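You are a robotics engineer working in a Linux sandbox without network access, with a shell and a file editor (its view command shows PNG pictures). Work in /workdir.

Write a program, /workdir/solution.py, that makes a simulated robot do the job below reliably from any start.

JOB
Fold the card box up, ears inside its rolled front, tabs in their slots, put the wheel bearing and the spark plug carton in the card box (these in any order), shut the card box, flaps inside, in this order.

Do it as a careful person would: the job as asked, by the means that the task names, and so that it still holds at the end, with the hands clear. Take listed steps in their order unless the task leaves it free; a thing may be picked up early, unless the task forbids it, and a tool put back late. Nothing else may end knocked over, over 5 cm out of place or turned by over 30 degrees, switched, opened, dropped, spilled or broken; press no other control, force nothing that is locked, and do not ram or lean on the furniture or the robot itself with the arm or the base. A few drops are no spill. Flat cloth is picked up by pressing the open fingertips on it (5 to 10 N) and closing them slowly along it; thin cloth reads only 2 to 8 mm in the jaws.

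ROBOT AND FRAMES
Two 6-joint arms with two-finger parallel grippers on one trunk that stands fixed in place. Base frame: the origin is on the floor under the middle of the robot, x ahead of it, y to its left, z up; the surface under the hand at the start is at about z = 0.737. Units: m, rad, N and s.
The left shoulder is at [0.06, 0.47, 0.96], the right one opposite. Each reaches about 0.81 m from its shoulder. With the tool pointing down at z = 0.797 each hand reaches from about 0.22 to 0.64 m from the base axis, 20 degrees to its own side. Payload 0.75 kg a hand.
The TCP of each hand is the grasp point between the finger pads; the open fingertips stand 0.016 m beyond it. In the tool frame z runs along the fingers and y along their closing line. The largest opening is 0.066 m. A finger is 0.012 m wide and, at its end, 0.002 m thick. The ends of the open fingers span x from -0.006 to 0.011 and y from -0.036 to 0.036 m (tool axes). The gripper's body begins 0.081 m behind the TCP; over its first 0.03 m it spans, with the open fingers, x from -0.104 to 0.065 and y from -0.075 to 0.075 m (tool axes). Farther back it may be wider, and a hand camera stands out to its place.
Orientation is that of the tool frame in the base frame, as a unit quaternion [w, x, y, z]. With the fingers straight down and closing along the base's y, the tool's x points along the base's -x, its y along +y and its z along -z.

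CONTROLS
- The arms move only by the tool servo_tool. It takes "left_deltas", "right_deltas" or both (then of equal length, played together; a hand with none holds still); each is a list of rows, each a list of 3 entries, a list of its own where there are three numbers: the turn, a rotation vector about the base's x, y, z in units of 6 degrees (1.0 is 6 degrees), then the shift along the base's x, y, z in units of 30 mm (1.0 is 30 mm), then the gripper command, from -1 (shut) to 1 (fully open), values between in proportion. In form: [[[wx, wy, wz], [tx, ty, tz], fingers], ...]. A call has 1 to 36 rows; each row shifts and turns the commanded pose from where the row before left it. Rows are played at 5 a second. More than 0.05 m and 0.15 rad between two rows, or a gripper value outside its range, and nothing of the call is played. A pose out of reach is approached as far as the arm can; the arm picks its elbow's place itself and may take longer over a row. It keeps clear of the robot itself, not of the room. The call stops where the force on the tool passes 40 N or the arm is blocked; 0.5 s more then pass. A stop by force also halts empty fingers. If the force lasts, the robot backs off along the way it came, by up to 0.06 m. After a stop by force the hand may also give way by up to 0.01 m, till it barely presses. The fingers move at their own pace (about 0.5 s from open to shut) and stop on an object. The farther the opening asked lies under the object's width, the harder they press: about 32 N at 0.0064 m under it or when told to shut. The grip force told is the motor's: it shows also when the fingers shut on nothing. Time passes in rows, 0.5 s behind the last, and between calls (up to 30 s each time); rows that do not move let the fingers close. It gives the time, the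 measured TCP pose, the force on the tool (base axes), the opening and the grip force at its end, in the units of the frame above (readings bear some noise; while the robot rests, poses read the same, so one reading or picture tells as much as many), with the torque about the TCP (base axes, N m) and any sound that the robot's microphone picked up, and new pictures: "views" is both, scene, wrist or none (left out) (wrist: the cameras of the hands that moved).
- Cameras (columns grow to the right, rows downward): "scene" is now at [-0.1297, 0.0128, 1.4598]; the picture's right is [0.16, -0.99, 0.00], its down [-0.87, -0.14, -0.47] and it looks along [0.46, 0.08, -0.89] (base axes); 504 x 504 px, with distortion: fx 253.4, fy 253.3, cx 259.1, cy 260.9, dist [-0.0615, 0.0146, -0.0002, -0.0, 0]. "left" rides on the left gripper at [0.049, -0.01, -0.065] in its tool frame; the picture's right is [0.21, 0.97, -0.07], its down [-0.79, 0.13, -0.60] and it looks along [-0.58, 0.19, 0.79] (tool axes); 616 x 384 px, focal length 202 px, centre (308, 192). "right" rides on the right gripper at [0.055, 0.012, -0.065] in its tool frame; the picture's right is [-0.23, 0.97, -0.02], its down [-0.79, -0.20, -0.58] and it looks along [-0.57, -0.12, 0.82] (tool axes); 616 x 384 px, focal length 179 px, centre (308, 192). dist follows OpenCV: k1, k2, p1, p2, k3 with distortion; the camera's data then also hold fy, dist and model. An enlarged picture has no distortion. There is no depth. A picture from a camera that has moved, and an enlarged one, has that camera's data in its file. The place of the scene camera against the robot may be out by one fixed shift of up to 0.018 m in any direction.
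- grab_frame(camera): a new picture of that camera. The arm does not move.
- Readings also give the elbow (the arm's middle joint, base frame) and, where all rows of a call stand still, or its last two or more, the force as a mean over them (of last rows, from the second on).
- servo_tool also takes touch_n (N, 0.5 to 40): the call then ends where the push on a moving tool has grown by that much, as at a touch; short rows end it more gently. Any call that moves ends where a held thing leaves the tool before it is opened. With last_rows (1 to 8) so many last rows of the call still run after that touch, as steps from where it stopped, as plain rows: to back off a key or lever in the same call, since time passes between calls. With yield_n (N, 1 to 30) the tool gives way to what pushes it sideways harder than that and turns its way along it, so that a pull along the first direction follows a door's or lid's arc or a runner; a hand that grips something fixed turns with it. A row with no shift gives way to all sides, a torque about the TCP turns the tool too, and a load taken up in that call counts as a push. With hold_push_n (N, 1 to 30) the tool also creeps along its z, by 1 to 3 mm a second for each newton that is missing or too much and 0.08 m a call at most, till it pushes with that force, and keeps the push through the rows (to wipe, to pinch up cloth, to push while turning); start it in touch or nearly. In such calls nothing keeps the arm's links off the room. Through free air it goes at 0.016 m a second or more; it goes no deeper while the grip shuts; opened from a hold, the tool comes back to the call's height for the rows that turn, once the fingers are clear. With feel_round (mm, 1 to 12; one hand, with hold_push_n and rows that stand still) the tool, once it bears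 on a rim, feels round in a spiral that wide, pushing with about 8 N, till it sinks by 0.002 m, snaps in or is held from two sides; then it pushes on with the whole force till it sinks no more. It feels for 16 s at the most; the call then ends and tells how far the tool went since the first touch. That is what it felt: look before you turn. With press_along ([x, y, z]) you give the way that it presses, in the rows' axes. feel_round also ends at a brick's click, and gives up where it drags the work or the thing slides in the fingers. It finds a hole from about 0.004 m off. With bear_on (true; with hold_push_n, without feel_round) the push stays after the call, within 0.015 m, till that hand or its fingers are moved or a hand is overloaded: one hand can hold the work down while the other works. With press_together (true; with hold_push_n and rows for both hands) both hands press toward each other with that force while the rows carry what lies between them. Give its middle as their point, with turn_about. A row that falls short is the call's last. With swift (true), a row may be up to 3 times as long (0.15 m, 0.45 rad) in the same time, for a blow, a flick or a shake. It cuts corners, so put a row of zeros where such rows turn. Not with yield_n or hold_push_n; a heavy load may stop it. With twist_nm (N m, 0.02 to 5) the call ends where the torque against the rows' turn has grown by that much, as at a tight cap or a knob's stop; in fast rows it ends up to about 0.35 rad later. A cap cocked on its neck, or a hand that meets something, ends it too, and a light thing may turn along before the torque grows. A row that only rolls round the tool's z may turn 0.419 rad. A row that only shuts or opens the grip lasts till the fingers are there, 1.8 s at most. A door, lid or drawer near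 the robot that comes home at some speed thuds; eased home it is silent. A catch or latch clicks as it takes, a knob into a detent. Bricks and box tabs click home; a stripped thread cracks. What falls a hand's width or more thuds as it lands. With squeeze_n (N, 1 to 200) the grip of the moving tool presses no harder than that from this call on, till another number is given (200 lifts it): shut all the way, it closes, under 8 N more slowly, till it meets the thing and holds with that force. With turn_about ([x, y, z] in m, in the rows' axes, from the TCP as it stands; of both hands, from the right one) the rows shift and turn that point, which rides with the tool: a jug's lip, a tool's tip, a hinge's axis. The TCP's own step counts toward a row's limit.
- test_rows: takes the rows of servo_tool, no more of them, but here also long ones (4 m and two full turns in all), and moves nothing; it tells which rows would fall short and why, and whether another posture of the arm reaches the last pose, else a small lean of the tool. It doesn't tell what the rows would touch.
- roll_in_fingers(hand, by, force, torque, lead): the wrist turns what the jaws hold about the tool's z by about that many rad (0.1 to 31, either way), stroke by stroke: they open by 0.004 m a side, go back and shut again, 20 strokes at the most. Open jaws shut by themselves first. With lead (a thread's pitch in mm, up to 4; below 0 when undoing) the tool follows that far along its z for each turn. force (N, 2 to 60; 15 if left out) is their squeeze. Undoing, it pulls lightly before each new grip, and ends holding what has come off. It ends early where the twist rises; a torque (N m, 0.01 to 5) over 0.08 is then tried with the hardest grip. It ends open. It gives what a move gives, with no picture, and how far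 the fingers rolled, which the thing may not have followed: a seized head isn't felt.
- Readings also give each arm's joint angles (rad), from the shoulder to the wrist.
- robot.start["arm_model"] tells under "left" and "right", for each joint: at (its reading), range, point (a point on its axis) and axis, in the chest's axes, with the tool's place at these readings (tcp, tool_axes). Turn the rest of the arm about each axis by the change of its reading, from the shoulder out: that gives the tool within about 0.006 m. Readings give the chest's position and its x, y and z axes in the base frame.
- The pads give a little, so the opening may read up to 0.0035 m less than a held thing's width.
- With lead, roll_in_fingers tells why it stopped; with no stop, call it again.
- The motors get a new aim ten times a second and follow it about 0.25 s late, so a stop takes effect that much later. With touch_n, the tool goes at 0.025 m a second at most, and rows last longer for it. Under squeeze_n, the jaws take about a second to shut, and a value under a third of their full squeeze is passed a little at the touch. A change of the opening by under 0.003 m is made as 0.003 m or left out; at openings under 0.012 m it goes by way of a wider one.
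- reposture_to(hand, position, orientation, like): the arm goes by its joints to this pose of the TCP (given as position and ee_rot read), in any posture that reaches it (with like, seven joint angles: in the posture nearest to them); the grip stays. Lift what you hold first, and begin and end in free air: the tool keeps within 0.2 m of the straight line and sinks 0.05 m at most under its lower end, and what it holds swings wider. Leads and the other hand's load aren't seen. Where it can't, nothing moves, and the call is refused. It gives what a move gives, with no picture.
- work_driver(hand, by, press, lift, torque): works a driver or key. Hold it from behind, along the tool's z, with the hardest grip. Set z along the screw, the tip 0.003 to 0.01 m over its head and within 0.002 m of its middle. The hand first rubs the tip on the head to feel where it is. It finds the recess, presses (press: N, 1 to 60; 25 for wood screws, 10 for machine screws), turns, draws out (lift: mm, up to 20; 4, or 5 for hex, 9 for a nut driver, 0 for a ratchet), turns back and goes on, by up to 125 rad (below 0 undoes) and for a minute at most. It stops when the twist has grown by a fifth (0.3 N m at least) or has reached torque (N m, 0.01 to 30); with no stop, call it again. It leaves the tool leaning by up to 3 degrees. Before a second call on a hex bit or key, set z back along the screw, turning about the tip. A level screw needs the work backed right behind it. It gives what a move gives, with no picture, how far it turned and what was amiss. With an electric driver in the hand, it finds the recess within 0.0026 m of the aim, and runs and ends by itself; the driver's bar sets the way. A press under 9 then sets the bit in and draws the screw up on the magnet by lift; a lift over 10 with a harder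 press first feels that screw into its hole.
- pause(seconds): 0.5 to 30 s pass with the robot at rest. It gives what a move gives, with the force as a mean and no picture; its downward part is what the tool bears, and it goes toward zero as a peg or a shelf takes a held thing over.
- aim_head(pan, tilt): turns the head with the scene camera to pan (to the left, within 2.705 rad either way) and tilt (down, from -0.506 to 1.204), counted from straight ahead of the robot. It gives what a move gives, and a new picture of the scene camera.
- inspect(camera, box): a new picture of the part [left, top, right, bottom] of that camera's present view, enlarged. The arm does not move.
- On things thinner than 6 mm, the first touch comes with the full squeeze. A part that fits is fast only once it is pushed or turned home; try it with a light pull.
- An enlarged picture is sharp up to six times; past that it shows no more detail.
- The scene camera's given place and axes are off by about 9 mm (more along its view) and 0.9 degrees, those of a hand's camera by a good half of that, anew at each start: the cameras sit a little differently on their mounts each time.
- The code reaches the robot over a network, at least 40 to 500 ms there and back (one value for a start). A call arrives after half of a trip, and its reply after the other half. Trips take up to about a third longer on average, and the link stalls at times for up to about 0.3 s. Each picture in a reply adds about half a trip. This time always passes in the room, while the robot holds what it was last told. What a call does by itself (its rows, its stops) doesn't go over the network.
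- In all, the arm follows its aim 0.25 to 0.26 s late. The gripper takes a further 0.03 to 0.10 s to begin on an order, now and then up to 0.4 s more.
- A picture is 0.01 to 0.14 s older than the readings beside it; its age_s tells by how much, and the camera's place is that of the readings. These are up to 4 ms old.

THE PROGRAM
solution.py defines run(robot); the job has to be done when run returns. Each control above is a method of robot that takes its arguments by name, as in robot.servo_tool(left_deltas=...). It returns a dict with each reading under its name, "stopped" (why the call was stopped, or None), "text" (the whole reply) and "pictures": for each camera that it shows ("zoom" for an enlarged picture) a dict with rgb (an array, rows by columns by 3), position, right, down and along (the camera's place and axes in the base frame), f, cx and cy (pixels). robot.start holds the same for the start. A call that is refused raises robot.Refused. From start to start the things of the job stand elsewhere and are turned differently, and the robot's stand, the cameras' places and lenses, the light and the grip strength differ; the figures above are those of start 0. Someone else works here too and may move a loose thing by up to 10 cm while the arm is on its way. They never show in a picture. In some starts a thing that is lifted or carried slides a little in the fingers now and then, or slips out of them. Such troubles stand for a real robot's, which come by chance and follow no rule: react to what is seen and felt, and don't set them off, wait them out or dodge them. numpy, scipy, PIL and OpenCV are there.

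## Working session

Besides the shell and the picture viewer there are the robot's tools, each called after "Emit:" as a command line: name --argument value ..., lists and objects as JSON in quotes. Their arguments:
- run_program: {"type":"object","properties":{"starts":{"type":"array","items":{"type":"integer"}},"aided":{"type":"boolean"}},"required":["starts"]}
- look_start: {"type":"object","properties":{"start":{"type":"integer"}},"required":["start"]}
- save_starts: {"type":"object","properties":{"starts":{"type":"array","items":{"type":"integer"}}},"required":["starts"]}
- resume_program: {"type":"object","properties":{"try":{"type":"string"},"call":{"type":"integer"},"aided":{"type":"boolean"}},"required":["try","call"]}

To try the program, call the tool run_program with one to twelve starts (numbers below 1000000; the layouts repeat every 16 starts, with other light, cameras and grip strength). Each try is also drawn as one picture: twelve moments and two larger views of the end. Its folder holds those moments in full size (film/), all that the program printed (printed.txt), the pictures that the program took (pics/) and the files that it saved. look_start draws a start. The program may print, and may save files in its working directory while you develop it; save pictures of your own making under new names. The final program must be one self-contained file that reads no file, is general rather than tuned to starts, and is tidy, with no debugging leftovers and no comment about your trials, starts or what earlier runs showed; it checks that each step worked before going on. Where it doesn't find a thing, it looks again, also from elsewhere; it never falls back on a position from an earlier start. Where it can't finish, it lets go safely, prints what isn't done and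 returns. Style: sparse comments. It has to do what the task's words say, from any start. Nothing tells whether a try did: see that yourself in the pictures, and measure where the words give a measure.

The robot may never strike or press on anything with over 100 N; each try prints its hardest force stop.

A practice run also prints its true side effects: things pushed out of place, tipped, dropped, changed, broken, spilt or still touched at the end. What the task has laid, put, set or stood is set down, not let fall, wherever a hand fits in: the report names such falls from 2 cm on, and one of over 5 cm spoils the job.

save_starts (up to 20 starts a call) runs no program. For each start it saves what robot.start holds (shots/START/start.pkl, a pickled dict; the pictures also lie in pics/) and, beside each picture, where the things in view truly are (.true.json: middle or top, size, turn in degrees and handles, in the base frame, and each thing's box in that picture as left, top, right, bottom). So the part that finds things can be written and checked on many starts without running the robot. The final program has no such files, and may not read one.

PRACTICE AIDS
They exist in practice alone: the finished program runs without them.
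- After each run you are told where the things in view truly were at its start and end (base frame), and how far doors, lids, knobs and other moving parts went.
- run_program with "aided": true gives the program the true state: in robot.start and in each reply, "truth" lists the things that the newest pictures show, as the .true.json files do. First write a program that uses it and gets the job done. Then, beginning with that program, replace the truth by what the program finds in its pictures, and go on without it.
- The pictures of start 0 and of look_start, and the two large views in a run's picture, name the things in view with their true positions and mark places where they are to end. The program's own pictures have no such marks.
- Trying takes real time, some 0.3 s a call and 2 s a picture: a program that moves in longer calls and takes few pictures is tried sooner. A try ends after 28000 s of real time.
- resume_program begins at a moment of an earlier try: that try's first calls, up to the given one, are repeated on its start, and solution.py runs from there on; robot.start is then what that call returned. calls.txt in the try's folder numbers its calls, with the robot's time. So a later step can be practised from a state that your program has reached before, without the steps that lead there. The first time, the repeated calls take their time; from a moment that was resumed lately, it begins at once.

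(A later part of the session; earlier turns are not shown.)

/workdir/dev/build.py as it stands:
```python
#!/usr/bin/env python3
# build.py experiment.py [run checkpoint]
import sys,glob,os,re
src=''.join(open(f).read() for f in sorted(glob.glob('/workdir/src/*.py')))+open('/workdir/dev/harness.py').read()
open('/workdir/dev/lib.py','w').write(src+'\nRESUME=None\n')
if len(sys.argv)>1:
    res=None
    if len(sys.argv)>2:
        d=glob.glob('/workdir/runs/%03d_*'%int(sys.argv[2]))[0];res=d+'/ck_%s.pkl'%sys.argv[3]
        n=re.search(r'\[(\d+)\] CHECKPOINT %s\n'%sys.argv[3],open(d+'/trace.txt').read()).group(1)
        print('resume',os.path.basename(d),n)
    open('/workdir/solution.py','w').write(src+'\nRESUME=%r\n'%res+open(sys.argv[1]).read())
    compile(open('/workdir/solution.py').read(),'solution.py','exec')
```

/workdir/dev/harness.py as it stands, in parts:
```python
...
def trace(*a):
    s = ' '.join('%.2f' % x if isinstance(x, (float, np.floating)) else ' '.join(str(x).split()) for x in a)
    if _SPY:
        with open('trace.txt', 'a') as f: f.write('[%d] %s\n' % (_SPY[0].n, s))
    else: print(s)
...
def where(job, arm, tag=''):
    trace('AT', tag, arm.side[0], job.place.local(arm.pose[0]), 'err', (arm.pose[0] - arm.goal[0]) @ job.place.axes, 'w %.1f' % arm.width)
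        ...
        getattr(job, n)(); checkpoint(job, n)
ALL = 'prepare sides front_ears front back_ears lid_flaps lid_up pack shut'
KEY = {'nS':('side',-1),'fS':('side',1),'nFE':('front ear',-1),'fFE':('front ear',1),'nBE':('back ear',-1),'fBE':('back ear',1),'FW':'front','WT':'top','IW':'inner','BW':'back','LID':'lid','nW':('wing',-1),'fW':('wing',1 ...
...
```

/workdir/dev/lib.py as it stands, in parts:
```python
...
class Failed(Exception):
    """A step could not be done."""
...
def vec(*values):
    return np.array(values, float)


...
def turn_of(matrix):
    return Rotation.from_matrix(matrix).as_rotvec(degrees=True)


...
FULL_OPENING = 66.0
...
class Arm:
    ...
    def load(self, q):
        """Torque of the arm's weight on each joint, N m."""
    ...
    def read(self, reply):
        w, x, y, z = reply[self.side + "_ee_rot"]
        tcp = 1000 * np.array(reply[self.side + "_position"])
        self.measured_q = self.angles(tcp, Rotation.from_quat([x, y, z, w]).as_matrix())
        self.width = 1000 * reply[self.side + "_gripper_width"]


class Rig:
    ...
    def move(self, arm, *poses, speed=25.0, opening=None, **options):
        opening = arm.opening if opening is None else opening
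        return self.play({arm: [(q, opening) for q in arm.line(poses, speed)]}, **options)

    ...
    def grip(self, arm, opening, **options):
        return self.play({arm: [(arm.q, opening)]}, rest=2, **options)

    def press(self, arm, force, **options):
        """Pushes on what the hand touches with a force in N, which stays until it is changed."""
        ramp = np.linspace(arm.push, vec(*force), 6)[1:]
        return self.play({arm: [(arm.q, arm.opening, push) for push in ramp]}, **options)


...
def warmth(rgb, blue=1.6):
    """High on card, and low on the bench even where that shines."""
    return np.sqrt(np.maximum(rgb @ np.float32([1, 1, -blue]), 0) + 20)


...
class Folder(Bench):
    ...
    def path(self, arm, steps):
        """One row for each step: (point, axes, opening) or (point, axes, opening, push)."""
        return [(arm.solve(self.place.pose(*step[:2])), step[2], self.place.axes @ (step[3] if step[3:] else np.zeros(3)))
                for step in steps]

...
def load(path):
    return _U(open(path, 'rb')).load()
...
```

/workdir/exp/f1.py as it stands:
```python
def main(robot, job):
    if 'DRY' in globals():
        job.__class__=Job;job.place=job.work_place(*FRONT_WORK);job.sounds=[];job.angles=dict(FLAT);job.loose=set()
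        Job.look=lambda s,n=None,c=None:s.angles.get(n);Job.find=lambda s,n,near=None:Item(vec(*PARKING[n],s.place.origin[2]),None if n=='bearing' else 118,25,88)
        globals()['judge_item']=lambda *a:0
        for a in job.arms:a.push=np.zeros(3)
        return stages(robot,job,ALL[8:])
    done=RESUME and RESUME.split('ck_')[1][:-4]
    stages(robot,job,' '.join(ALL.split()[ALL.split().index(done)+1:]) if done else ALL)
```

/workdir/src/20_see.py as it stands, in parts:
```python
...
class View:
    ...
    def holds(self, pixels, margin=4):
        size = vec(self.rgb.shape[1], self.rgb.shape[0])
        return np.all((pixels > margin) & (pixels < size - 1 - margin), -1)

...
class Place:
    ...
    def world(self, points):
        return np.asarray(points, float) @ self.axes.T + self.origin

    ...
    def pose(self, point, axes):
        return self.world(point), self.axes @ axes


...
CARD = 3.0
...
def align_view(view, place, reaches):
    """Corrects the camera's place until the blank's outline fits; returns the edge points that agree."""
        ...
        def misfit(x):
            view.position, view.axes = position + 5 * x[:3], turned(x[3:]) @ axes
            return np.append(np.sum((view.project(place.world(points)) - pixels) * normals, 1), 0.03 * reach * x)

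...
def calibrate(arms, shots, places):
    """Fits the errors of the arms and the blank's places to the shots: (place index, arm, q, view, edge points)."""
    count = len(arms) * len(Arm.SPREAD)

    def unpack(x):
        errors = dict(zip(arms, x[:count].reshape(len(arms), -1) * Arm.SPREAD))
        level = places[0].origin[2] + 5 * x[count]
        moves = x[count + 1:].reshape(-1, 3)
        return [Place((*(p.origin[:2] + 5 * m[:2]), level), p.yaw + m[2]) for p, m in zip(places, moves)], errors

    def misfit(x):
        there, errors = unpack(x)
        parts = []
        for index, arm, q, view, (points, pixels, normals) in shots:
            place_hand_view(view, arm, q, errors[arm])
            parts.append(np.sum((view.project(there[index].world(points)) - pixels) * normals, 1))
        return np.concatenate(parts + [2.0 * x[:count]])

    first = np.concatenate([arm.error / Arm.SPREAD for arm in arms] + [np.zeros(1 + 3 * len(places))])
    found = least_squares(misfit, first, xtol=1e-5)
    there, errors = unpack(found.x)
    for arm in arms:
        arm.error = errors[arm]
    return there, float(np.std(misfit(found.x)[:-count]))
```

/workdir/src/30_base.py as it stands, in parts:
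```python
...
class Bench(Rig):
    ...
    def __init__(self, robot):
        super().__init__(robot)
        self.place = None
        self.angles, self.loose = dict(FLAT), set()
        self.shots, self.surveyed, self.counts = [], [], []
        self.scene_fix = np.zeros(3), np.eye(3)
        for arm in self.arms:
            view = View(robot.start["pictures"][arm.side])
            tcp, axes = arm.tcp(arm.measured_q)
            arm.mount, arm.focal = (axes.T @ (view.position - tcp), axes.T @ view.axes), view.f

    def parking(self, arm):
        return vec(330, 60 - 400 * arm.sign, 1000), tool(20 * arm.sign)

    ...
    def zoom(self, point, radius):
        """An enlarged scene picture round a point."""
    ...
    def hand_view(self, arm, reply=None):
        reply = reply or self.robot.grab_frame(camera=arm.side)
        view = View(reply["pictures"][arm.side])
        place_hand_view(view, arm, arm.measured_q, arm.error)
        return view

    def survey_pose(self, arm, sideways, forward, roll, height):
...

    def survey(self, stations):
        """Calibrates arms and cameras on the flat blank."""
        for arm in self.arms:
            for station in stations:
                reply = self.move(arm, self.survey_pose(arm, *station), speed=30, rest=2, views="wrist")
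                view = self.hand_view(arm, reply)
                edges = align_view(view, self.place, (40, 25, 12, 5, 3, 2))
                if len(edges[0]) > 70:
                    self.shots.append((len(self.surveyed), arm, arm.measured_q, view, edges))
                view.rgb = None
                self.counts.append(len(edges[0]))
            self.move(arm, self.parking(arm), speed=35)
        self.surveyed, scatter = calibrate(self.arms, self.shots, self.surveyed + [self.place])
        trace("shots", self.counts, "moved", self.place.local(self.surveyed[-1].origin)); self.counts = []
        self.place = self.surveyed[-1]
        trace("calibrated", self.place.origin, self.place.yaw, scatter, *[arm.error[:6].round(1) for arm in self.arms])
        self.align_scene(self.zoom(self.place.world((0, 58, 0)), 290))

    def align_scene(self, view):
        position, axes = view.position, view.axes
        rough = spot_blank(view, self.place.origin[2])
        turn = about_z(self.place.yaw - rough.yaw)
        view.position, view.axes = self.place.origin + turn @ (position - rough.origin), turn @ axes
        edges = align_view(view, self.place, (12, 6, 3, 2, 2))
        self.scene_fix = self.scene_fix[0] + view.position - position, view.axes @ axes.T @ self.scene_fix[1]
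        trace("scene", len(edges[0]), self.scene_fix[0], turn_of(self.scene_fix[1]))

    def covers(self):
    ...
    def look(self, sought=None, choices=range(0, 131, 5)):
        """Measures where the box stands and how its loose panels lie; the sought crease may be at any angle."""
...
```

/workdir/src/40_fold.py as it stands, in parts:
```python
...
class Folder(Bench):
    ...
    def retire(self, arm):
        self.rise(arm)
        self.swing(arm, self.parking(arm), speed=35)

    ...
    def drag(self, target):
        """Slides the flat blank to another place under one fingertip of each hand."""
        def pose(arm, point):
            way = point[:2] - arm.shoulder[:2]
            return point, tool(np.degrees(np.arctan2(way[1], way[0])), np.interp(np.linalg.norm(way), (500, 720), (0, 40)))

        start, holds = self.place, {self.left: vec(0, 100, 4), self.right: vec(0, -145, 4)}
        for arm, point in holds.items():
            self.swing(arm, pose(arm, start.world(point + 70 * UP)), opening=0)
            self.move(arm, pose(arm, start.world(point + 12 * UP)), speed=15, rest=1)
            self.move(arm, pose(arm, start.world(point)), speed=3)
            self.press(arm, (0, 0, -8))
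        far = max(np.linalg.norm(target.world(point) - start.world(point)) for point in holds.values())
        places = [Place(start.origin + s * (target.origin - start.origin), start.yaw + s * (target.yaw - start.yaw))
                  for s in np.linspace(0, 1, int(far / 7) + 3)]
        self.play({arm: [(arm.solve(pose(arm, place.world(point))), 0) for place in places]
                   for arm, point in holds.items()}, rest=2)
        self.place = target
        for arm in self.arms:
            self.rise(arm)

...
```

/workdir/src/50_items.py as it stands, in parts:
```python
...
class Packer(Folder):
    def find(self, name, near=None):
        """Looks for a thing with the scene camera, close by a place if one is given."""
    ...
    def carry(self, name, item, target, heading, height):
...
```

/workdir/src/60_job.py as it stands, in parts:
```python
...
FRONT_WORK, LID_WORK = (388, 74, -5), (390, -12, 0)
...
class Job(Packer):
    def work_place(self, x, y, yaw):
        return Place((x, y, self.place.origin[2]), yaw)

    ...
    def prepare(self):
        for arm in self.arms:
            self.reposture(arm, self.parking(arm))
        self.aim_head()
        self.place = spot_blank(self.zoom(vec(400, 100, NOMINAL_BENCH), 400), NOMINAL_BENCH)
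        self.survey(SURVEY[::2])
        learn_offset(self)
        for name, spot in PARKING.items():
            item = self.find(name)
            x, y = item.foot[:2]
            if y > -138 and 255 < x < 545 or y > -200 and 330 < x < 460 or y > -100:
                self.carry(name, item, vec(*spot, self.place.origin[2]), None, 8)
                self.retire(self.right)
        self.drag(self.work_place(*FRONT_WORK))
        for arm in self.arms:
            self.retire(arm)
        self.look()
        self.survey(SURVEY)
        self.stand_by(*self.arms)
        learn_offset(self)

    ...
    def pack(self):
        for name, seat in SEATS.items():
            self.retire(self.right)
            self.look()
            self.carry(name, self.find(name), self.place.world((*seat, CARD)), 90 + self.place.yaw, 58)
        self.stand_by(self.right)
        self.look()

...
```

Emit:
run_program --starts '[0,14]' --aided true

```text
start 0: the program ran to its end; ended at 207 s after 79 calls; force stops 0; side effects: none; picture: runs/042_start0/film.png
truly, at the start (base frame, m): card box middle [0.423, 0.146, 0.739], turned 38.0 degrees; wheel bearing middle [0.293, -0.05, 0.746], turned -118.0 degrees; card box inside top [0.422, 0.148, 0.74], turned 38.0 degrees; spark plug carton middle [0.527, -0.037, 0.748], turned 27.0 degrees; card box back wall middle [0.365, 0.222, 0.739], turned to -0.0 degrees (shut 90.0, open 0.0); card box left back ear middle [0.282, 0.157, 0.739], turned to 0.0 degrees (shut 90.0, open 0.0); card box lid middle [0.309, 0.294, 0.739], turned to -0.0 degrees (shut 90.0, open 0.0); card box left front ear middle [0.399, 0.005, 0.739], turned to -0.0 degrees (shut 90.0, open 0.0); card box right back ear middle [0.448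, 0.286, 0.739], turned to 0.0 degrees (shut 90.0, open 0.0); card box left side middle [0.34, 0.082, 0.739], turned to -0.0 degrees (shut 90.0, open 0.0); card box left lid wing middle [0.232, 0.238, 0.739], turned to 0.0 degrees (shut 90.0, open 0.0); card box right side middle [0.507, 0.211, 0.739], turned to -0.0 degrees (shut 90.0, open 0.0); card box right lid wing middle [0.383, 0.354, 0.739], turned to 0.0 degrees (shut 90.0, open 0.0); card box front wall middle [0.482, 0.071, 0.739], turned to -0.0 degrees (shut 90.0, open 0.0); card box lid flap middle [0.257, 0.362, 0.739], turned to 0.0 degrees (shut 90.0, open 0.0); blue fuse middle [0.489, -0.243, 0.764], turned -94.0 degrees
truly, at the end (base frame, m): card box middle [0.414, 0.087, 0.739], turned 13.0 degrees; wheel bearing middle [0.285, -0.155, 0.746], turned -117.0 degrees; card box inside top [0.414, 0.088, 0.74], turned 13.0 degrees; spark plug carton middle [0.534, -0.147, 0.748], turned 28.0 degrees; card box left side middle [0.311, 0.062, 0.739], turned to 0.0 degrees (shut 90.0, open 0.0); card box left back ear middle [0.29, 0.155, 0.739], turned to 0.0 degrees (shut 90.0, open 0.0); card box left front ear middle [0.334, -0.033, 0.739], turned to 0.0 degrees (shut 90.0, open 0.0); card box inner wall middle [0.449, -0.059, 0.739], turned to 0.0 degrees (shut 90.0, open 0.0); card box wall top middle [0.443, -0.033, 0.739], turned to -0.0 degrees (shut 90.0, open 0.0); card box front wall middle [0.436, -0.007, 0.739], turned to 0.0 degrees (shut 90.0, open 0.0); card box back wall middle [0.392, 0.18, 0.739], turned to -0.0 degrees (shut 90.0, open 0.0); card box right front ear middle [0.539, 0.016, 0.739], turned to 0.0 degrees (shut 90.0, open 0.0); card box left lid wing middle [0.278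, 0.249, 0.739], turned to 0.0 degrees (shut 90.0, open 0.0); blue fuse middle [0.489, -0.243, 0.764], turned -94.0 degrees; card box right side middle [0.517, 0.111, 0.739], turned to 0.0 degrees (shut 90.0, open 0.0); green fuse middle [0.546, -0.248, 0.764], turned -94.0 degrees
truly, parts that move: card box back wall turns from 90 (shut) to 0 (open) degrees: -0 at the start, -0 to -0 on the way, -0 at the end; card box left back ear turns from 90 (shut) to 0 (open) degrees: 0 at the start, 0 to 0 on the way, 0 at the end; card box lid turns from 90 (shut) to 0 (open) degrees: -0 at the start, -0 to 0.1 on the way, 0 at the end; card box left front ear turns from 90 (shut) to 0 (open) degrees: -0 at the start, -0 to -0 on the way, 0 at the end; card box right back ear turns from 90 (shut) to 0 (open) degrees: 0 at the start, 0 to 0 on the way, 0 at the end; card box left side turns from 90 (shut) to 0 (open) degrees: -0 at the start, -0 to -0 on the way, 0 at the end; card box left lid wing turns from 90 (shut) to 0 (open) degrees: 0 at the start, 0 to 0 on the way, 0 at the end; card box right side turns from 90 (shut) to 0 (open) degrees: -0 at the start, -0 to -0 on the way, 0 at the end

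start 14: the program ran to its end; ended at 267 s after 103 calls; force stops 0; side effects: parts box is still touched; picture: runs/042_start14/film.png
truly, at the start (base frame, m): card box middle [0.446, 0.124, 0.74], turned -32.0 degrees; wheel bearing middle [0.314, -0.06, 0.747], turned -119.0 degrees; card box inside top [0.447, 0.126, 0.741], turned -32.0 degrees; spark plug carton middle [0.431, -0.113, 0.75], turned 58.0 degrees; card box left side middle [0.356, 0.18, 0.74], turned to -0.0 degrees (shut 90.0, open 0.0); card box left front ear middle [0.305, 0.097, 0.74], turned to -0.0 degrees (shut 90.0, open 0.0); card box front wall middle [0.395, 0.043, 0.74], turned to -0.0 degrees (shut 90.0, open 0.0); card box left back ear middle [0.407, 0.261, 0.74], turned to 0.0 degrees (shut 90.0, open 0.0); card box wall top middle [0.381, 0.019, 0.74], turned to -0.0 degrees (shut 90.0, open 0.0); card box inner wall middle [0.367, -0.003, 0.74], turned to 0.0 degrees (shut 90.0, open 0.0); card box back wall middle [0.496, 0.205, 0.74], turned to -0.0 degrees (shut 90.0, open 0.0); card box right side middle [0.536, 0.068, 0.74], turned to -0.0 degrees (shut 90.0, open 0.0); card box right front ear middle [0.484, -0.014, 0.74], turned to -0.0 degrees (shut 90.0, open 0.0); card box left lid wing middle [0.465, 0.335, 0.74], turned to 0.0 degrees (shut 90.0, open 0.0); card box lid middle [0.544, 0.282, 0.74], turned to -0.0 degrees (shut 90.0, open 0.0); card box right back ear middle [0.586, 0.149, 0.74], turned to 0.0 degrees (shut 90.0, open 0.0)
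truly, at the end (base frame, m): card box middle [0.401, 0.086, 0.74], turned -17.0 degrees; wheel bearing middle [0.287, -0.152, 0.747], turned -119.0 degrees; card box inside top [0.402, 0.088, 0.741], turned -17.0 degrees; spark plug carton middle [0.539, -0.145, 0.75], turned 60.0 degrees; card box front wall middle [0.374, -0.006, 0.74], turned to 0.9 degrees (shut 90.0, open 0.0); card box wall top middle [0.366, -0.032, 0.74], turned to -0.0 degrees (shut 90.0, open 0.0); card box left front ear middle [0.272, 0.023, 0.74], turned to -0.0 degrees (shut 90.0, open 0.0); card box left side middle [0.3, 0.116, 0.74], turned to 1.2 degrees (shut 90.0, open 0.0); card box inner wall middle [0.358, -0.058, 0.741], turned to 0.0 degrees (shut 90.0, open 0.0); card box right front ear middle [0.474, -0.038, 0.743], turned to 0.1 degrees (shut 90.0, open 0.0); card box right side middle [0.502, 0.056, 0.743], turned to 8.6 degrees (shut 90.0, open 0.0); card box lid flap middle [0.48, 0.347, 0.74], turned to -0.0 degrees (shut 90.0, open 0.0); card box back wall middle [0.429, 0.178, 0.74], turned to -0.0 degrees (shut 90.0, open 0.0); card box left back ear middle [0.328, 0.207, 0.74], turned to 0.0 degrees (shut 90.0, open 0.0); card box lid middle [0.455, 0.264, 0.74], turned to 0.0 degrees (shut 90.0, open 0.0); card box right lid wing middle [0.547, 0.24, 0.74], turned to 1.4 degrees (shut 90.0, open 0.0)
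truly, parts that move: card box left side turns from 90 (shut) to 0 (open) degrees: -0 at the start, -0 to 7.9 on the way, 1.2 at the end; card box left front ear turns from 90 (shut) to 0 (open) degrees: -0 at the start, -0 to -0 on the way, -0 at the end; card box front wall turns from 90 (shut) to 0 (open) degrees: -0 at the start, -0 to 4.3 on the way, 0.9 at the end; card box left back ear turns from 90 (shut) to 0 (open) degrees: 0 at the start, 0 to 0 on the way, 0 at the end; card box wall top turns from 90 (shut) to 0 (open) degrees: -0 at the start, -0 to -0 on the way, -0 at the end; card box inner wall turns from 90 (shut) to 0 (open) degrees: 0 at the start, 0 to 0 on the way, 0 at the end; card box back wall turns from 90 (shut) to 0 (open) degrees: -0 at the start, -0 to 8.5 on the way, -0 at the end; card box right side turns from 90 (shut) to 0 (open) degrees: -0 at the start, -0 to 29.3 on the way, 8.6 at the end
```

```bash
cd /workdir && ./t
```

```text
== 042_start0 04_15:13
16 shots 230 172 210 236 188 282 278 262 194 154 moved  3.3 -11.4 -6.3
16 calibrated 426.2 144.2 735.7 37.64 0.36  0.4 -0. 0. -0.5 -1.4 1.3 -0.1 0.9 -1. -1.6 1. -1.9
17 scene 303  -3.2 -10.2 2.5  0.3 -0.3 -0.2
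18 offset  3.2 -1.8 -1.8 -0.36
19 item bearing scene 295. -52. -0. -1.
19 grasp 50 50 8 0 2.00
21 item bearing hand 295. -51. -0. 0.
23 gripped bearing 54.10 54.00
29 item carton scene 531.9 -39.2 2.8 0.3
29 grasp 27.51 27.51 24 0 10.33
31 item carton hand 526.4 -41.6 -2.7 -2.1
33 gripped carton 24.00 23.32
54 look 414 87 739 13 0
74 shots 186 142 138 86 188 110 172 134 93 295 225 224 167 284 142 170 234 223 moved -1.3 -0.4 1.5
74 calibrated 416. 83.7 737.2 13.01 0.33  0.5 0. 0. -0.6 -1.4 1.2 -0. -0. 0.2 -1.4 0.7 -1.7
75 scene 344 -5.3 -6.7 3.8  0.3 -0.4 -0.6
78 offset  1.8 -2.7 -0.3 -0.44
78 CHECKPOINT prepare
79 EXC 'main' 1537 'stages' 1513 'sides' 1259 'pry' 923 'hold' 883 'hover' 874 'swing' 293 'play' 269 'row' 214 Failed'the right hand cannot reach 506. 72. 828.  44. 70. 19. 27. 63. -46.'
79 end
== 042_start14 04_15:13
16 shots 204 168 182 208 201 279 231 239 210 193 moved 22.3 13.1 -3.3
16 calibrated 446.2 122.2 738.7 -32.05 0.20 -0.9 -0.3 0.2 3. -0.4 2.7 -0.1 -0.1 -0. -0.1 0.5 -0.2
17 scene 344 3. 1.3 2.7 -0.3 -0.9 0.1
18 offset  0.2 -1.8 0.2 -0.05
19 item bearing scene 312. -61. -2. 0.7
19 grasp 50 50 8 0 2.00
21 item bearing hand 313. -62. -1. -0.3
23 gripped bearing 52.40 52.00
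29 item carton scene  432.2 -115.6  1.2 -0.8
29 grasp 58.38 58.38 8 0 0.88
31 item carton hand None None
33 gripped carton 22.70 23.20
54 look 403 88 740 -17 0
74 shots 165 42 100 96 22 64 98 139 107 167 168 213 153 176 66 145 157 170 moved -3.8 1. -0. 
74 calibrated 399.3 88. 738.7 -16.54 2.08 -0.9 1. -1.3 3. 0.4 2.9  0.3 0.2 -0.3 -0.1 0.5 -0.3
75 scene 344 -0.2 -1.6 1.5 -0.3 -0.9 0.6
78 offset -3.4 0.6 0.2 0.16
78 CHECKPOINT prepare
86 touch -127. -0.3 -1.6
87 pry 404 85 758 -17 13 nS=5 fS=13 FW=2 BW=4
88 pry 412 83 779 -17 29 nS=8 fS=29 FW=4 BW=8 fW=3
89 back 402 86 747 -17 5 nS=0 fS=5 FW=0 BW=0
93 pried 402 86 740 -17 0 fS=9 fW=0
103 look 401 86 740 -17 0
103 EXC 'main' 1537 'stages' 1513 'sides' 1264 'fold_side' 1002 'fold' 990 'land' 973 'hover' 874 'swing' 293 'play' 269 'row' 214 Failed'the left hand cannot reach 504. 102. 822.  36. 70. 13. 11. 102. -73.'
103 end
```

```bash
cd /workdir && python3 - <<'E'
import sys,glob,json;sys.path.insert(0,'dev')
from lib import *
from PIL import Image
F=sorted(glob.glob('runs/042_start14/pics/*_left.png'))[-9:];G=sorted(glob.glob('runs/042_start0/pics/*_left.png'))[-9:]
(v,p,it),t=load(glob.glob('runs/042_start14/k*item_carton.pkl')[0])
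ims=[np.array(Image.open(f).convert('RGB')) for f in (F[1],F[4],G[3])]+[v.rgb]
w=[np.dstack([((warmth(i)-4)*18).clip(0,255).astype('u1')]*3) for i in ims]
Image.fromarray(cv2.resize(np.vstack([np.hstack(ims),np.hstack(w)]),None,fx=.62,fy=.62,interpolation=cv2.INTER_AREA)).save('v/a.png')
E
```

```text
(no output)
```

View /workdir/v/a.png

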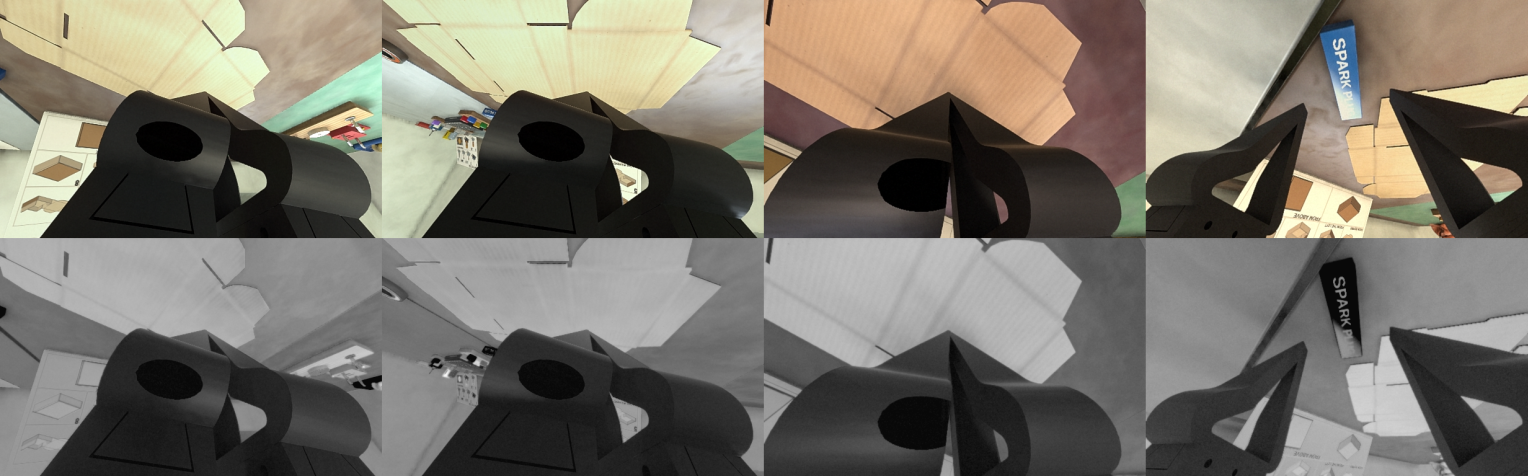

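```bash
cd /workdir && python3 - <<'E'
s=open('src/20_see.py').read()
s=s.replace('''    found = least_squares(misfit, first, xtol=1e-5)
''','''    found = least_squares(misfit, first, xtol=1e-5, loss="soft_l1", f_scale=1.5)
''').replace('''    return there, float(np.std(misfit(found.x)[:-count]))''','''    parts = np.split(misfit(found.x), np.cumsum([len(shot[4][0]) for shot in shots]))[:-1]
    return there, np.array([np.sqrt(np.mean(part ** 2)) for part in parts])''')
open('src/20_see.py','w').write(s)
s=open('src/30_base.py').read()
a=s.index('    def survey(self'); b=s.index('    def align_scene')
s=s[:a]+'''    def survey(self, stations):
        """Calibrates arms and cameras on the flat blank; False if too few of the pictures agree."""
        index, shots, counts = len(self.surveyed), list(self.shots), []
        for arm in self.arms:
            for station in stations:
                reply = self.move(arm, self.survey_pose(arm, *station), speed=30, opening=FULL_OPENING, rest=2, views="wrist")
                view = self.hand_view(arm, reply)
                edges = align_view(view, self.place, (12, 5, 3, 2) if index else (40, 25, 12, 5, 3, 2))
                if len(edges[0]) > 70:
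                    shots.append((index, arm, arm.measured_q, view, edges))
                view.rgb = None
                counts.append(len(edges[0]))
            self.move(arm, self.parking(arm), speed=35)
        places = self.surveyed + [self.place]
        while all(2 * sum(shot[:2] == (index, arm) for shot in shots) > len(stations) for arm in self.arms):
            places, scatter = calibrate(self.arms, shots, places)
            trace("calibrated", min(counts), len(shots), places[-1].origin, places[-1].yaw, scatter.mean(), scatter.max())
            if scatter.max() < 1.0:
                self.shots, self.surveyed, self.place = shots, places, places[-1]
                self.align_scene(self.zoom(self.place.world((0, 58, 0)), 290))
                return True
            del shots[scatter.argmax()]
        return False

'''+s[b:]
s=s.replace("self.shots, self.surveyed, self.counts = [], [], []","self.shots, self.surveyed = [], []").replace('''        trace("scene", len(edges[0]), self.scene_fix[0], turn_of(self.scene_fix[1]))\n''','')
open('src/30_base.py','w').write(s)
s=open('src/40_fold.py').read()
s=s.replace("self.press(arm, (0, 0, -8))\n        far","self.press(arm, (0, 0, -12))\n        far")
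s=s.replace('''                   for arm, point in holds.items()}, rest=2)
''','''                   for arm, point in holds.items()}, rest=2)
        where(self, self.left);where(self, self.right)
''')
open('src/40_fold.py','w').write(s)
s=open('src/60_job.py').read()
s=s.replace('''        self.drag(self.work_place(*FRONT_WORK))
        for arm in self.arms:
            self.retire(arm)
        self.look()
''','''
    def position(self):
        target = self.work_place(*FRONT_WORK)
        for _ in range(6):
            if np.linalg.norm(self.place.origin - target.origin) < 8 and abs(self.place.yaw - target.yaw) < 3:
                break
            self.drag(target)
            self.look()
        for arm in self.arms:
            self.retire(arm)
''')
open('src/60_job.py','w').write(s)
E
sed -i "s/^ALL = 'prepare sides/ALL = 'prepare position sides/" dev/harness.py; sed -i 's/ALL\[8:\]/ALL[17:]/' exp/f1.py; python3 dev/build.py exp/f1.py
```

```text
(no output)
```

Emit:
run_program --starts '[0,14]' --aided true

```text
start 0: the program ran to its end; ended at 66 s after 24 calls; force stops 0; side effects: the hand isn't clear of spare bearing; picture: runs/043_start0/film.png
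truly, at the start (base frame, m): card box middle [0.423, 0.146, 0.739], turned 38.0 degrees; wheel bearing middle [0.293, -0.05, 0.746], turned -118.0 degrees; card box inside top [0.422, 0.148, 0.74], turned 38.0 degrees; spark plug carton middle [0.527, -0.037, 0.748], turned 27.0 degrees; card box back wall middle [0.365, 0.222, 0.739], turned to -0.0 degrees (shut 90.0, open 0.0); card box left back ear middle [0.282, 0.157, 0.739], turned to 0.0 degrees (shut 90.0, open 0.0); card box lid middle [0.309, 0.294, 0.739], turned to -0.0 degrees (shut 90.0, open 0.0); card box left front ear middle [0.399, 0.005, 0.739], turned to -0.0 degrees (shut 90.0, open 0.0); card box right back ear middle [0.448, 0.286, 0.739], turned to 0.0 degrees (shut 90.0, open 0.0); card box left side middle [0.34, 0.082, 0.739], turned to -0.0 degrees (shut 90.0, open 0.0); card box left lid wing middle [0.232, 0.238, 0.739], turned to 0.0 degrees (shut 90.0, open 0.0); card box right side middle [0.507, 0.211, 0.739], turned to -0.0 degrees (shut 90.0, open 0.0); card box right lid wing middle [0.383, 0.354, 0.739], turned to 0.0 degrees (shut 90.0, open 0.0); card box front wall middle [0.482, 0.071, 0.739], turned to -0.0 degrees (shut 90.0, open 0.0); card box lid flap middle [0.257, 0.362, 0.739], turned to 0.0 degrees (shut 90.0, open 0.0); blue fuse middle [0.489, -0.243, 0.764], turned -94.0 degrees
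truly, at the end (base frame, m): card box middle [0.423, 0.146, 0.739], turned 38.0 degrees; wheel bearing middle [0.3, -0.116, 0.746], turned -86.0 degrees; card box inside top [0.422, 0.148, 0.74], turned 38.0 degrees; spark plug carton middle [0.527, -0.037, 0.748], turned 27.0 degrees; card box left front ear middle [0.399, 0.005, 0.739], turned to -0.0 degrees (shut 90.0, open 0.0); blue fuse middle [0.489, -0.243, 0.764], turned -94.0 degrees; red fuse middle [0.485, -0.287, 0.764], turned -94.0 degrees; card box left side middle [0.34, 0.082, 0.739], turned to -0.0 degrees (shut 90.0, open 0.0); green fuse middle [0.546, -0.248, 0.764], turned -94.0 degrees; yellow fuse middle [0.543, -0.292, 0.764], turned -94.0 degrees; card box inner wall middle [0.515, 0.028, 0.739], turned to 0.0 degrees (shut 90.0, open 0.0); card box wall top middle [0.498, 0.049, 0.739], turned to -0.0 degrees (shut 90.0, open 0.0); card box front wall middle [0.482, 0.071, 0.739], turned to -0.0 degrees (shut 90.0, open 0.0); card box right lid wing middle [0.383, 0.354, 0.739], turned to 0.0 degrees (shut 90.0, open 0.0); card box lid flap middle [0.257, 0.362, 0.739], turned to 0.0 degrees (shut 90.0, open 0.0); steel flange middle [0.414, 0.632, 0.775], turned -126.0 degrees
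truly, parts that move: card box back wall turns from 90 (shut) to 0 (open) degrees: -0 at the start, -0 to -0 on the way, -0 at the end; card box left back ear turns from 90 (shut) to 0 (open) degrees: 0 at the start, 0 to 0 on the way, 0 at the end; card box lid turns from 90 (shut) to 0 (open) degrees: -0 at the start, -0 to -0 on the way, -0 at the end; card box left front ear turns from 90 (shut) to 0 (open) degrees: -0 at the start, -0 to -0 on the way, -0 at the end; card box right back ear turns from 90 (shut) to 0 (open) degrees: 0 at the start, 0 to 0 on the way, 0 at the end; card box left side turns from 90 (shut) to 0 (open) degrees: -0 at the start, -0 to -0 on the way, -0 at the end; card box left lid wing turns from 90 (shut) to 0 (open) degrees: 0 at the start, 0 to 0 on the way, 0 at the end; card box right side turns from 90 (shut) to 0 (open) degrees: -0 at the start, -0 to -0 on the way, -0 at the end

start 14: the program ran to its end; ended at 69 s after 24 calls; force stops 0; side effects: the hand isn't clear of spare bearing; picture: runs/043_start14/film.png
truly, at the start (base frame, m): card box middle [0.446, 0.124, 0.74], turned -32.0 degrees; wheel bearing middle [0.314, -0.06, 0.747], turned -119.0 degrees; card box inside top [0.447, 0.126, 0.741], turned -32.0 degrees; spark plug carton middle [0.431, -0.113, 0.75], turned 58.0 degrees; card box left side middle [0.356, 0.18, 0.74], turned to -0.0 degrees (shut 90.0, open 0.0); card box left front ear middle [0.305, 0.097, 0.74], turned to -0.0 degrees (shut 90.0, open 0.0); card box front wall middle [0.395, 0.043, 0.74], turned to -0.0 degrees (shut 90.0, open 0.0); card box left back ear middle [0.407, 0.261, 0.74], turned to 0.0 degrees (shut 90.0, open 0.0); card box wall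 top middle [0.381, 0.019, 0.74], turned to -0.0 degrees (shut 90.0, open 0.0); card box inner wall middle [0.367, -0.003, 0.74], turned to 0.0 degrees (shut 90.0, open 0.0); card box back wall middle [0.496, 0.205, 0.74], turned to -0.0 degrees (shut 90.0, open 0.0); card box right side middle [0.536, 0.068, 0.74], turned to -0.0 degrees (shut 90.0, open 0.0); card box right front ear middle [0.484, -0.014, 0.74], turned to -0.0 degrees (shut 90.0, open 0.0); card box left lid wing middle [0.465, 0.335, 0.74], turned to 0.0 degrees (shut 90.0, open 0.0); card box lid middle [0.544, 0.282, 0.74], turned to -0.0 degrees (shut 90.0, open 0.0); card box right back ear middle [0.586, 0.149, 0.74], turned to 0.0 degrees (shut 90.0, open 0.0)
truly, at the end (base frame, m): card box middle [0.446, 0.124, 0.74], turned -32.0 degrees; wheel bearing middle [0.312, -0.085, 0.747], turned -109.0 degrees; card box inside top [0.447, 0.126, 0.741], turned -32.0 degrees; spark plug carton middle [0.431, -0.113, 0.75], turned 58.0 degrees; card box inner wall middle [0.367, -0.003, 0.74], turned to 0.0 degrees (shut 90.0, open 0.0); card box wall top middle [0.381, 0.019, 0.74], turned to -0.0 degrees (shut 90.0, open 0.0); card box front wall middle [0.395, 0.043, 0.74], turned to -0.0 degrees (shut 90.0, open 0.0); card box right front ear middle [0.484, -0.014, 0.74], turned to -0.0 degrees (shut 90.0, open 0.0); card box left front ear middle [0.305, 0.097, 0.74], turned to -0.0 degrees (shut 90.0, open 0.0); blue fuse middle [0.543, -0.294, 0.763], turned -97.0 degrees; card box right side middle [0.536, 0.068, 0.74], turned to -0.0 degrees (shut 90.0, open 0.0); card box left side middle [0.356, 0.18, 0.74], turned to -0.0 degrees (shut 90.0, open 0.0); red fuse middle [0.538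, -0.335, 0.763], turned -97.0 degrees; card box left lid wing middle [0.465, 0.335, 0.74], turned to 0.0 degrees (shut 90.0, open 0.0); card box left back ear middle [0.407, 0.261, 0.74], turned to 0.0 degrees (shut 90.0, open 0.0); green fuse middle [0.597, -0.301, 0.763], turned -97.0 degrees
truly, parts that move: card box left side turns from 90 (shut) to 0 (open) degrees: -0 at the start, -0 to -0 on the way, -0 at the end; card box left front ear turns from 90 (shut) to 0 (open) degrees: -0 at the start, -0 to -0 on the way, -0 at the end; card box front wall turns from 90 (shut) to 0 (open) degrees: -0 at the start, -0 to -0 on the way, -0 at the end; card box left back ear turns from 90 (shut) to 0 (open) degrees: 0 at the start, 0 to 0 on the way, 0 at the end; card box wall top turns from 90 (shut) to 0 (open) degrees: -0 at the start, -0 to -0 on the way, -0 at the end; card box inner wall turns from 90 (shut) to 0 (open) degrees: 0 at the start, 0 to 0 on the way, 0 at the end; card box back wall turns from 90 (shut) to 0 (open) degrees: -0 at the start, -0 to -0 on the way, -0 at the end; card box right side turns from 90 (shut) to 0 (open) degrees: -0 at the start, -0 to -0 on the way, -0 at the end
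```

```bash
cd /workdir && ./t . . 40
```

```text
== 043_start0 04_15:15
== 043_start14 04_15:15
```

```bash
cd /workdir && ./t . . 21; python3 - <<'E'
import pickle
for s in (0,14):
    l=pickle.load(open(f'/workdir/runs/043_start{s}/log.pkl','rb'))
    for x in l[-2:]: print(x[3]['right_gripper_width'],x[3]['right_finger_force'],x[3]['right_position'])
E
```

```text
== 043_start0 04_15:16
21 item bearing hand 292. -51. -0.8 -1.9
23 gripped bearing 54.10 54.00
24 TEXT 'stopped in row 8 right hand: the held thing left the tool; the commanded pose is now the measured one'
24 EXC 'main' 1550 'stages' 1526 'prepare' 1254 'carry' 1219 'move' 289 'play' 283 Failed'a move was cut short: stopped in row 8 right hand: the held thing left the tool; the commanded pose is now the measured one'
24 end 423 146 739 38 0
== 043_start14 04_15:16
21 item bearing hand 313. -62. -1.8 -0.5
23 gripped bearing 52.40 52.00
24 TEXT 'stopped in row 6 right hand: the held thing left the tool; the commanded pose is now the measured one'
24 EXC 'main' 1550 'stages' 1526 'prepare' 1254 'carry' 1219 'move' 289 'play' 283 Failed'a move was cut short: stopped in row 6 right hand: the held thing left the tool; the commanded pose is now the measured one'
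24 end 446 124 740 -32 0
0.0541 25.7 [0.292, -0.0478, 0.7603]
0.0 4.2 [0.2854, -0.1517, 0.7714]
0.0524 25.9 [0.3111, -0.0603, 0.7583]
0.0 0.1 [0.2919, -0.1288, 0.769]
```

```bash
cd /workdir && cat >> src/50_items.py <<'E'

    def bring(self, name, aim, height):
        """Moves a thing to what aim() gives, a foot and a heading, and takes it up again if it slips."""
        near = None
        for _ in range(6):
            item = self.find(name, near)
            try:
                self.carry(name, item, *aim(), height)
                self.retire(self.right)
                return
            except Failed as trouble:
                trace("trouble", trouble)
                self.carrying = False
                near = vec(*self.right.pose[0][:2], item.foot[2])
                self.grip(self.right, FULL_OPENING, squeeze_n=200)
                self.retire(self.right)
        raise Failed(f"the {name} could not be moved")
E
python3 - <<'E'
s=open('/workdir/src/60_job.py').read()
s=s.replace('''                self.carry(name, item, vec(*spot, self.place.origin[2]), None, 8)
                self.retire(self.right)
''','''                self.bring(name, lambda: (vec(*spot, self.place.origin[2]), None), 8)
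''').replace("self.carry(name, self.find(name), self.place.world((*seat, CARD)), 90 + self.place.yaw, 58)","self.bring(name, lambda: (self.place.world((*seat, CARD)), 90 + self.place.yaw), 58)")
open('/workdir/src/60_job.py','w').write(s)
E
python3 dev/build.py exp/f1.py
```

```text
(no output)
```

Emit:
run_program --starts '[0,14]' --aided true

```text
start 0: the program ran to its end; ended at 902 s after 396 calls; force stops 0; side effects: parts box flap is still touched; picture: runs/044_start0/film.png
truly, at the start (base frame, m): card box middle [0.423, 0.146, 0.739], turned 38.0 degrees; wheel bearing middle [0.293, -0.05, 0.746], turned -118.0 degrees; card box inside top [0.422, 0.148, 0.74], turned 38.0 degrees; spark plug carton middle [0.527, -0.037, 0.748], turned 27.0 degrees; card box back wall middle [0.365, 0.222, 0.739], turned to -0.0 degrees (shut 90.0, open 0.0); card box left back ear middle [0.282, 0.157, 0.739], turned to 0.0 degrees (shut 90.0, open 0.0); card box lid middle [0.309, 0.294, 0.739], turned to -0.0 degrees (shut 90.0, open 0.0); card box left front ear middle [0.399, 0.005, 0.739], turned to -0.0 degrees (shut 90.0, open 0.0); card box right back ear middle [0.448, 0.286, 0.739], turned to 0.0 degrees (shut 90.0, open 0.0); card box left side middle [0.34, 0.082, 0.739], turned to -0.0 degrees (shut 90.0, open 0.0); card box left lid wing middle [0.232, 0.238, 0.739], turned to 0.0 degrees (shut 90.0, open 0.0); card box right side middle [0.507, 0.211, 0.739], turned to -0.0 degrees (shut 90.0, open 0.0); card box right lid wing middle [0.383, 0.354, 0.739], turned to 0.0 degrees (shut 90.0, open 0.0); card box front wall middle [0.482, 0.071, 0.739], turned to -0.0 degrees (shut 90.0, open 0.0); card box lid flap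 middle [0.257, 0.362, 0.739], turned to 0.0 degrees (shut 90.0, open 0.0); blue fuse middle [0.489, -0.243, 0.764], turned -94.0 degrees
truly, at the end (base frame, m): card box middle [0.39, 0.065, 0.739], turned 2.0 degrees; wheel bearing middle [0.287, -0.152, 0.746], turned -117.0 degrees; card box inside top [0.39, 0.067, 0.74], turned 2.0 degrees; spark plug carton middle [0.535, -0.147, 0.748], turned 28.0 degrees; card box lid flap middle [0.379, 0.337, 0.739], turned to -0.0 degrees (shut 90.0, open 0.0); card box left side middle [0.285, 0.061, 0.739], turned to 0.0 degrees (shut 90.0, open 0.0); card box left front ear middle [0.289, -0.036, 0.739], turned to 0.0 degrees (shut 90.0, open 0.0); card box lid middle [0.383, 0.251, 0.739], turned to -0.0 degrees (shut 90.0, open 0.0); card box front wall middle [0.394, -0.031, 0.739], turned to 0.0 degrees (shut 90.0, open 0.0); card box right lid wing middle [0.478, 0.258, 0.739], turned to 0.0 degrees (shut 90.0, open 0.0); card box left lid wing middle [0.288, 0.25, 0.739], turned to 0.0 degrees (shut 90.0, open 0.0); card box wall top middle [0.395, -0.058, 0.739], turned to -0.0 degrees (shut 90.0, open 0.0); card box left back ear middle [0.281, 0.156, 0.739], turned to 0.0 degrees (shut 90.0, open 0.0); card box inner wall middle [0.396, -0.085, 0.739], turned to 0.0 degrees (shut 90.0, open 0.0); card box back wall middle [0.386, 0.161, 0.739], turned to -0.0 degrees (shut 90.0, open 0.0); card box right side middle [0.495, 0.069, 0.744], turned to 11.4 degrees (shut 90.0, open 0.0)
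truly, parts that move: card box back wall turns from 90 (shut) to 0 (open) degrees: -0 at the start, -0 to 8.2 on the way, -0 at the end; card box left back ear turns from 90 (shut) to 0 (open) degrees: 0 at the start, 0 to 0 on the way, 0 at the end; card box lid turns from 90 (shut) to 0 (open) degrees: -0 at the start, -0 to 0.2 on the way, -0 at the end; card box left front ear turns from 90 (shut) to 0 (open) degrees: -0 at the start, -0 to -0 on the way, 0 at the end; card box right back ear turns from 90 (shut) to 0 (open) degrees: 0 at the start, 0 to 0.4 on the way, 0.3 at the end; card box left side turns from 90 (shut) to 0 (open) degrees: -0 at the start, -0 to 7.6 on the way, 0 at the end; card box left lid wing turns from 90 (shut) to 0 (open) degrees: 0 at the start, 0 to 0 on the way, 0 at the end; card box right side turns from 90 (shut) to 0 (open) degrees: -0 at the start, -0 to 28.5 on the way, 11.4 at the end

start 14: the program ran to its end; ended at 601 s after 258 calls; force stops 0; side effects: parts box is still touched; picture: runs/044_start14/film.png
truly, at the start (base frame, m): card box middle [0.446, 0.124, 0.74], turned -32.0 degrees; wheel bearing middle [0.314, -0.06, 0.747], turned -119.0 degrees; card box inside top [0.447, 0.126, 0.741], turned -32.0 degrees; spark plug carton middle [0.431, -0.113, 0.75], turned 58.0 degrees; card box left side middle [0.356, 0.18, 0.74], turned to -0.0 degrees (shut 90.0, open 0.0); card box left front ear middle [0.305, 0.097, 0.74], turned to -0.0 degrees (shut 90.0, open 0.0); card box front wall middle [0.395, 0.043, 0.74], turned to -0.0 degrees (shut 90.0, open 0.0); card box left back ear middle [0.407, 0.261, 0.74], turned to 0.0 degrees (shut 90.0, open 0.0); card box wall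 top middle [0.381, 0.019, 0.74], turned to -0.0 degrees (shut 90.0, open 0.0); card box inner wall middle [0.367, -0.003, 0.74], turned to 0.0 degrees (shut 90.0, open 0.0); card box back wall middle [0.496, 0.205, 0.74], turned to -0.0 degrees (shut 90.0, open 0.0); card box right side middle [0.536, 0.068, 0.74], turned to -0.0 degrees (shut 90.0, open 0.0); card box right front ear middle [0.484, -0.014, 0.74], turned to -0.0 degrees (shut 90.0, open 0.0); card box left lid wing middle [0.465, 0.335, 0.74], turned to 0.0 degrees (shut 90.0, open 0.0); card box lid middle [0.544, 0.282, 0.74], turned to -0.0 degrees (shut 90.0, open 0.0); card box right back ear middle [0.586, 0.149, 0.74], turned to 0.0 degrees (shut 90.0, open 0.0)
truly, at the end (base frame, m): card box middle [0.383, 0.069, 0.74], turned -9.0 degrees; wheel bearing middle [0.285, -0.152, 0.747], turned -119.0 degrees; card box inside top [0.383, 0.071, 0.741], turned -9.0 degrees; spark plug carton middle [0.538, -0.144, 0.75], turned 59.0 degrees; card box back wall middle [0.398, 0.164, 0.74], turned to 0.0 degrees (shut 90.0, open 0.0); card box left front ear middle [0.263, -0.01, 0.74], turned to 0.0 degrees (shut 90.0, open 0.0); card box left side middle [0.278, 0.086, 0.74], turned to 0.1 degrees (shut 90.0, open 0.0); card box left back ear middle [0.293, 0.18, 0.74], turned to 0.1 degrees (shut 90.0, open 0.0); card box lid middle [0.412, 0.253, 0.74], turned to -0.0 degrees (shut 90.0, open 0.0); card box front wall middle [0.368, -0.025, 0.74], turned to 0.2 degrees (shut 90.0, open 0.0); card box right back ear middle [0.501, 0.147, 0.743], turned to 0.3 degrees (shut 90.0, open 0.0); card box wall top middle [0.363, -0.052, 0.74], turned to -0.1 degrees (shut 90.0, open 0.0); card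 box right side middle [0.487, 0.053, 0.743], turned to 8.5 degrees (shut 90.0, open 0.0); card box left lid wing middle [0.318, 0.271, 0.74], turned to 0.0 degrees (shut 90.0, open 0.0); card box inner wall middle [0.359, -0.079, 0.74], turned to 0.0 degrees (shut 90.0, open 0.0); card box right lid wing middle [0.506, 0.241, 0.74], turned to 1.3 degrees (shut 90.0, open 0.0)
truly, parts that move: card box left side turns from 90 (shut) to 0 (open) degrees: -0 at the start, -0 to 13.8 on the way, 0.1 at the end; card box left front ear turns from 90 (shut) to 0 (open) degrees: -0 at the start, -0 to -0 on the way, 0 at the end; card box front wall turns from 90 (shut) to 0 (open) degrees: -0 at the start, -0 to 2.4 on the way, 0.2 at the end; card box left back ear turns from 90 (shut) to 0 (open) degrees: 0 at the start, -0.1 to 0.1 on the way, 0.1 at the end; card box wall top turns from 90 (shut) to 0 (open) degrees: -0 at the start, -0.1 to -0 on the way, -0.1 at the end; card box inner wall turns from 90 (shut) to 0 (open) degrees: 0 at the start, 0 to 0.1 on the way, 0 at the end; card box back wall turns from 90 (shut) to 0 (open) degrees: -0 at the start, -0 to 3.9 on the way, 0 at the end; card box right side turns from 90 (shut) to 0 (open) degrees: -0 at the start, -0 to 13.8 on the way, 8.5 at the end
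```

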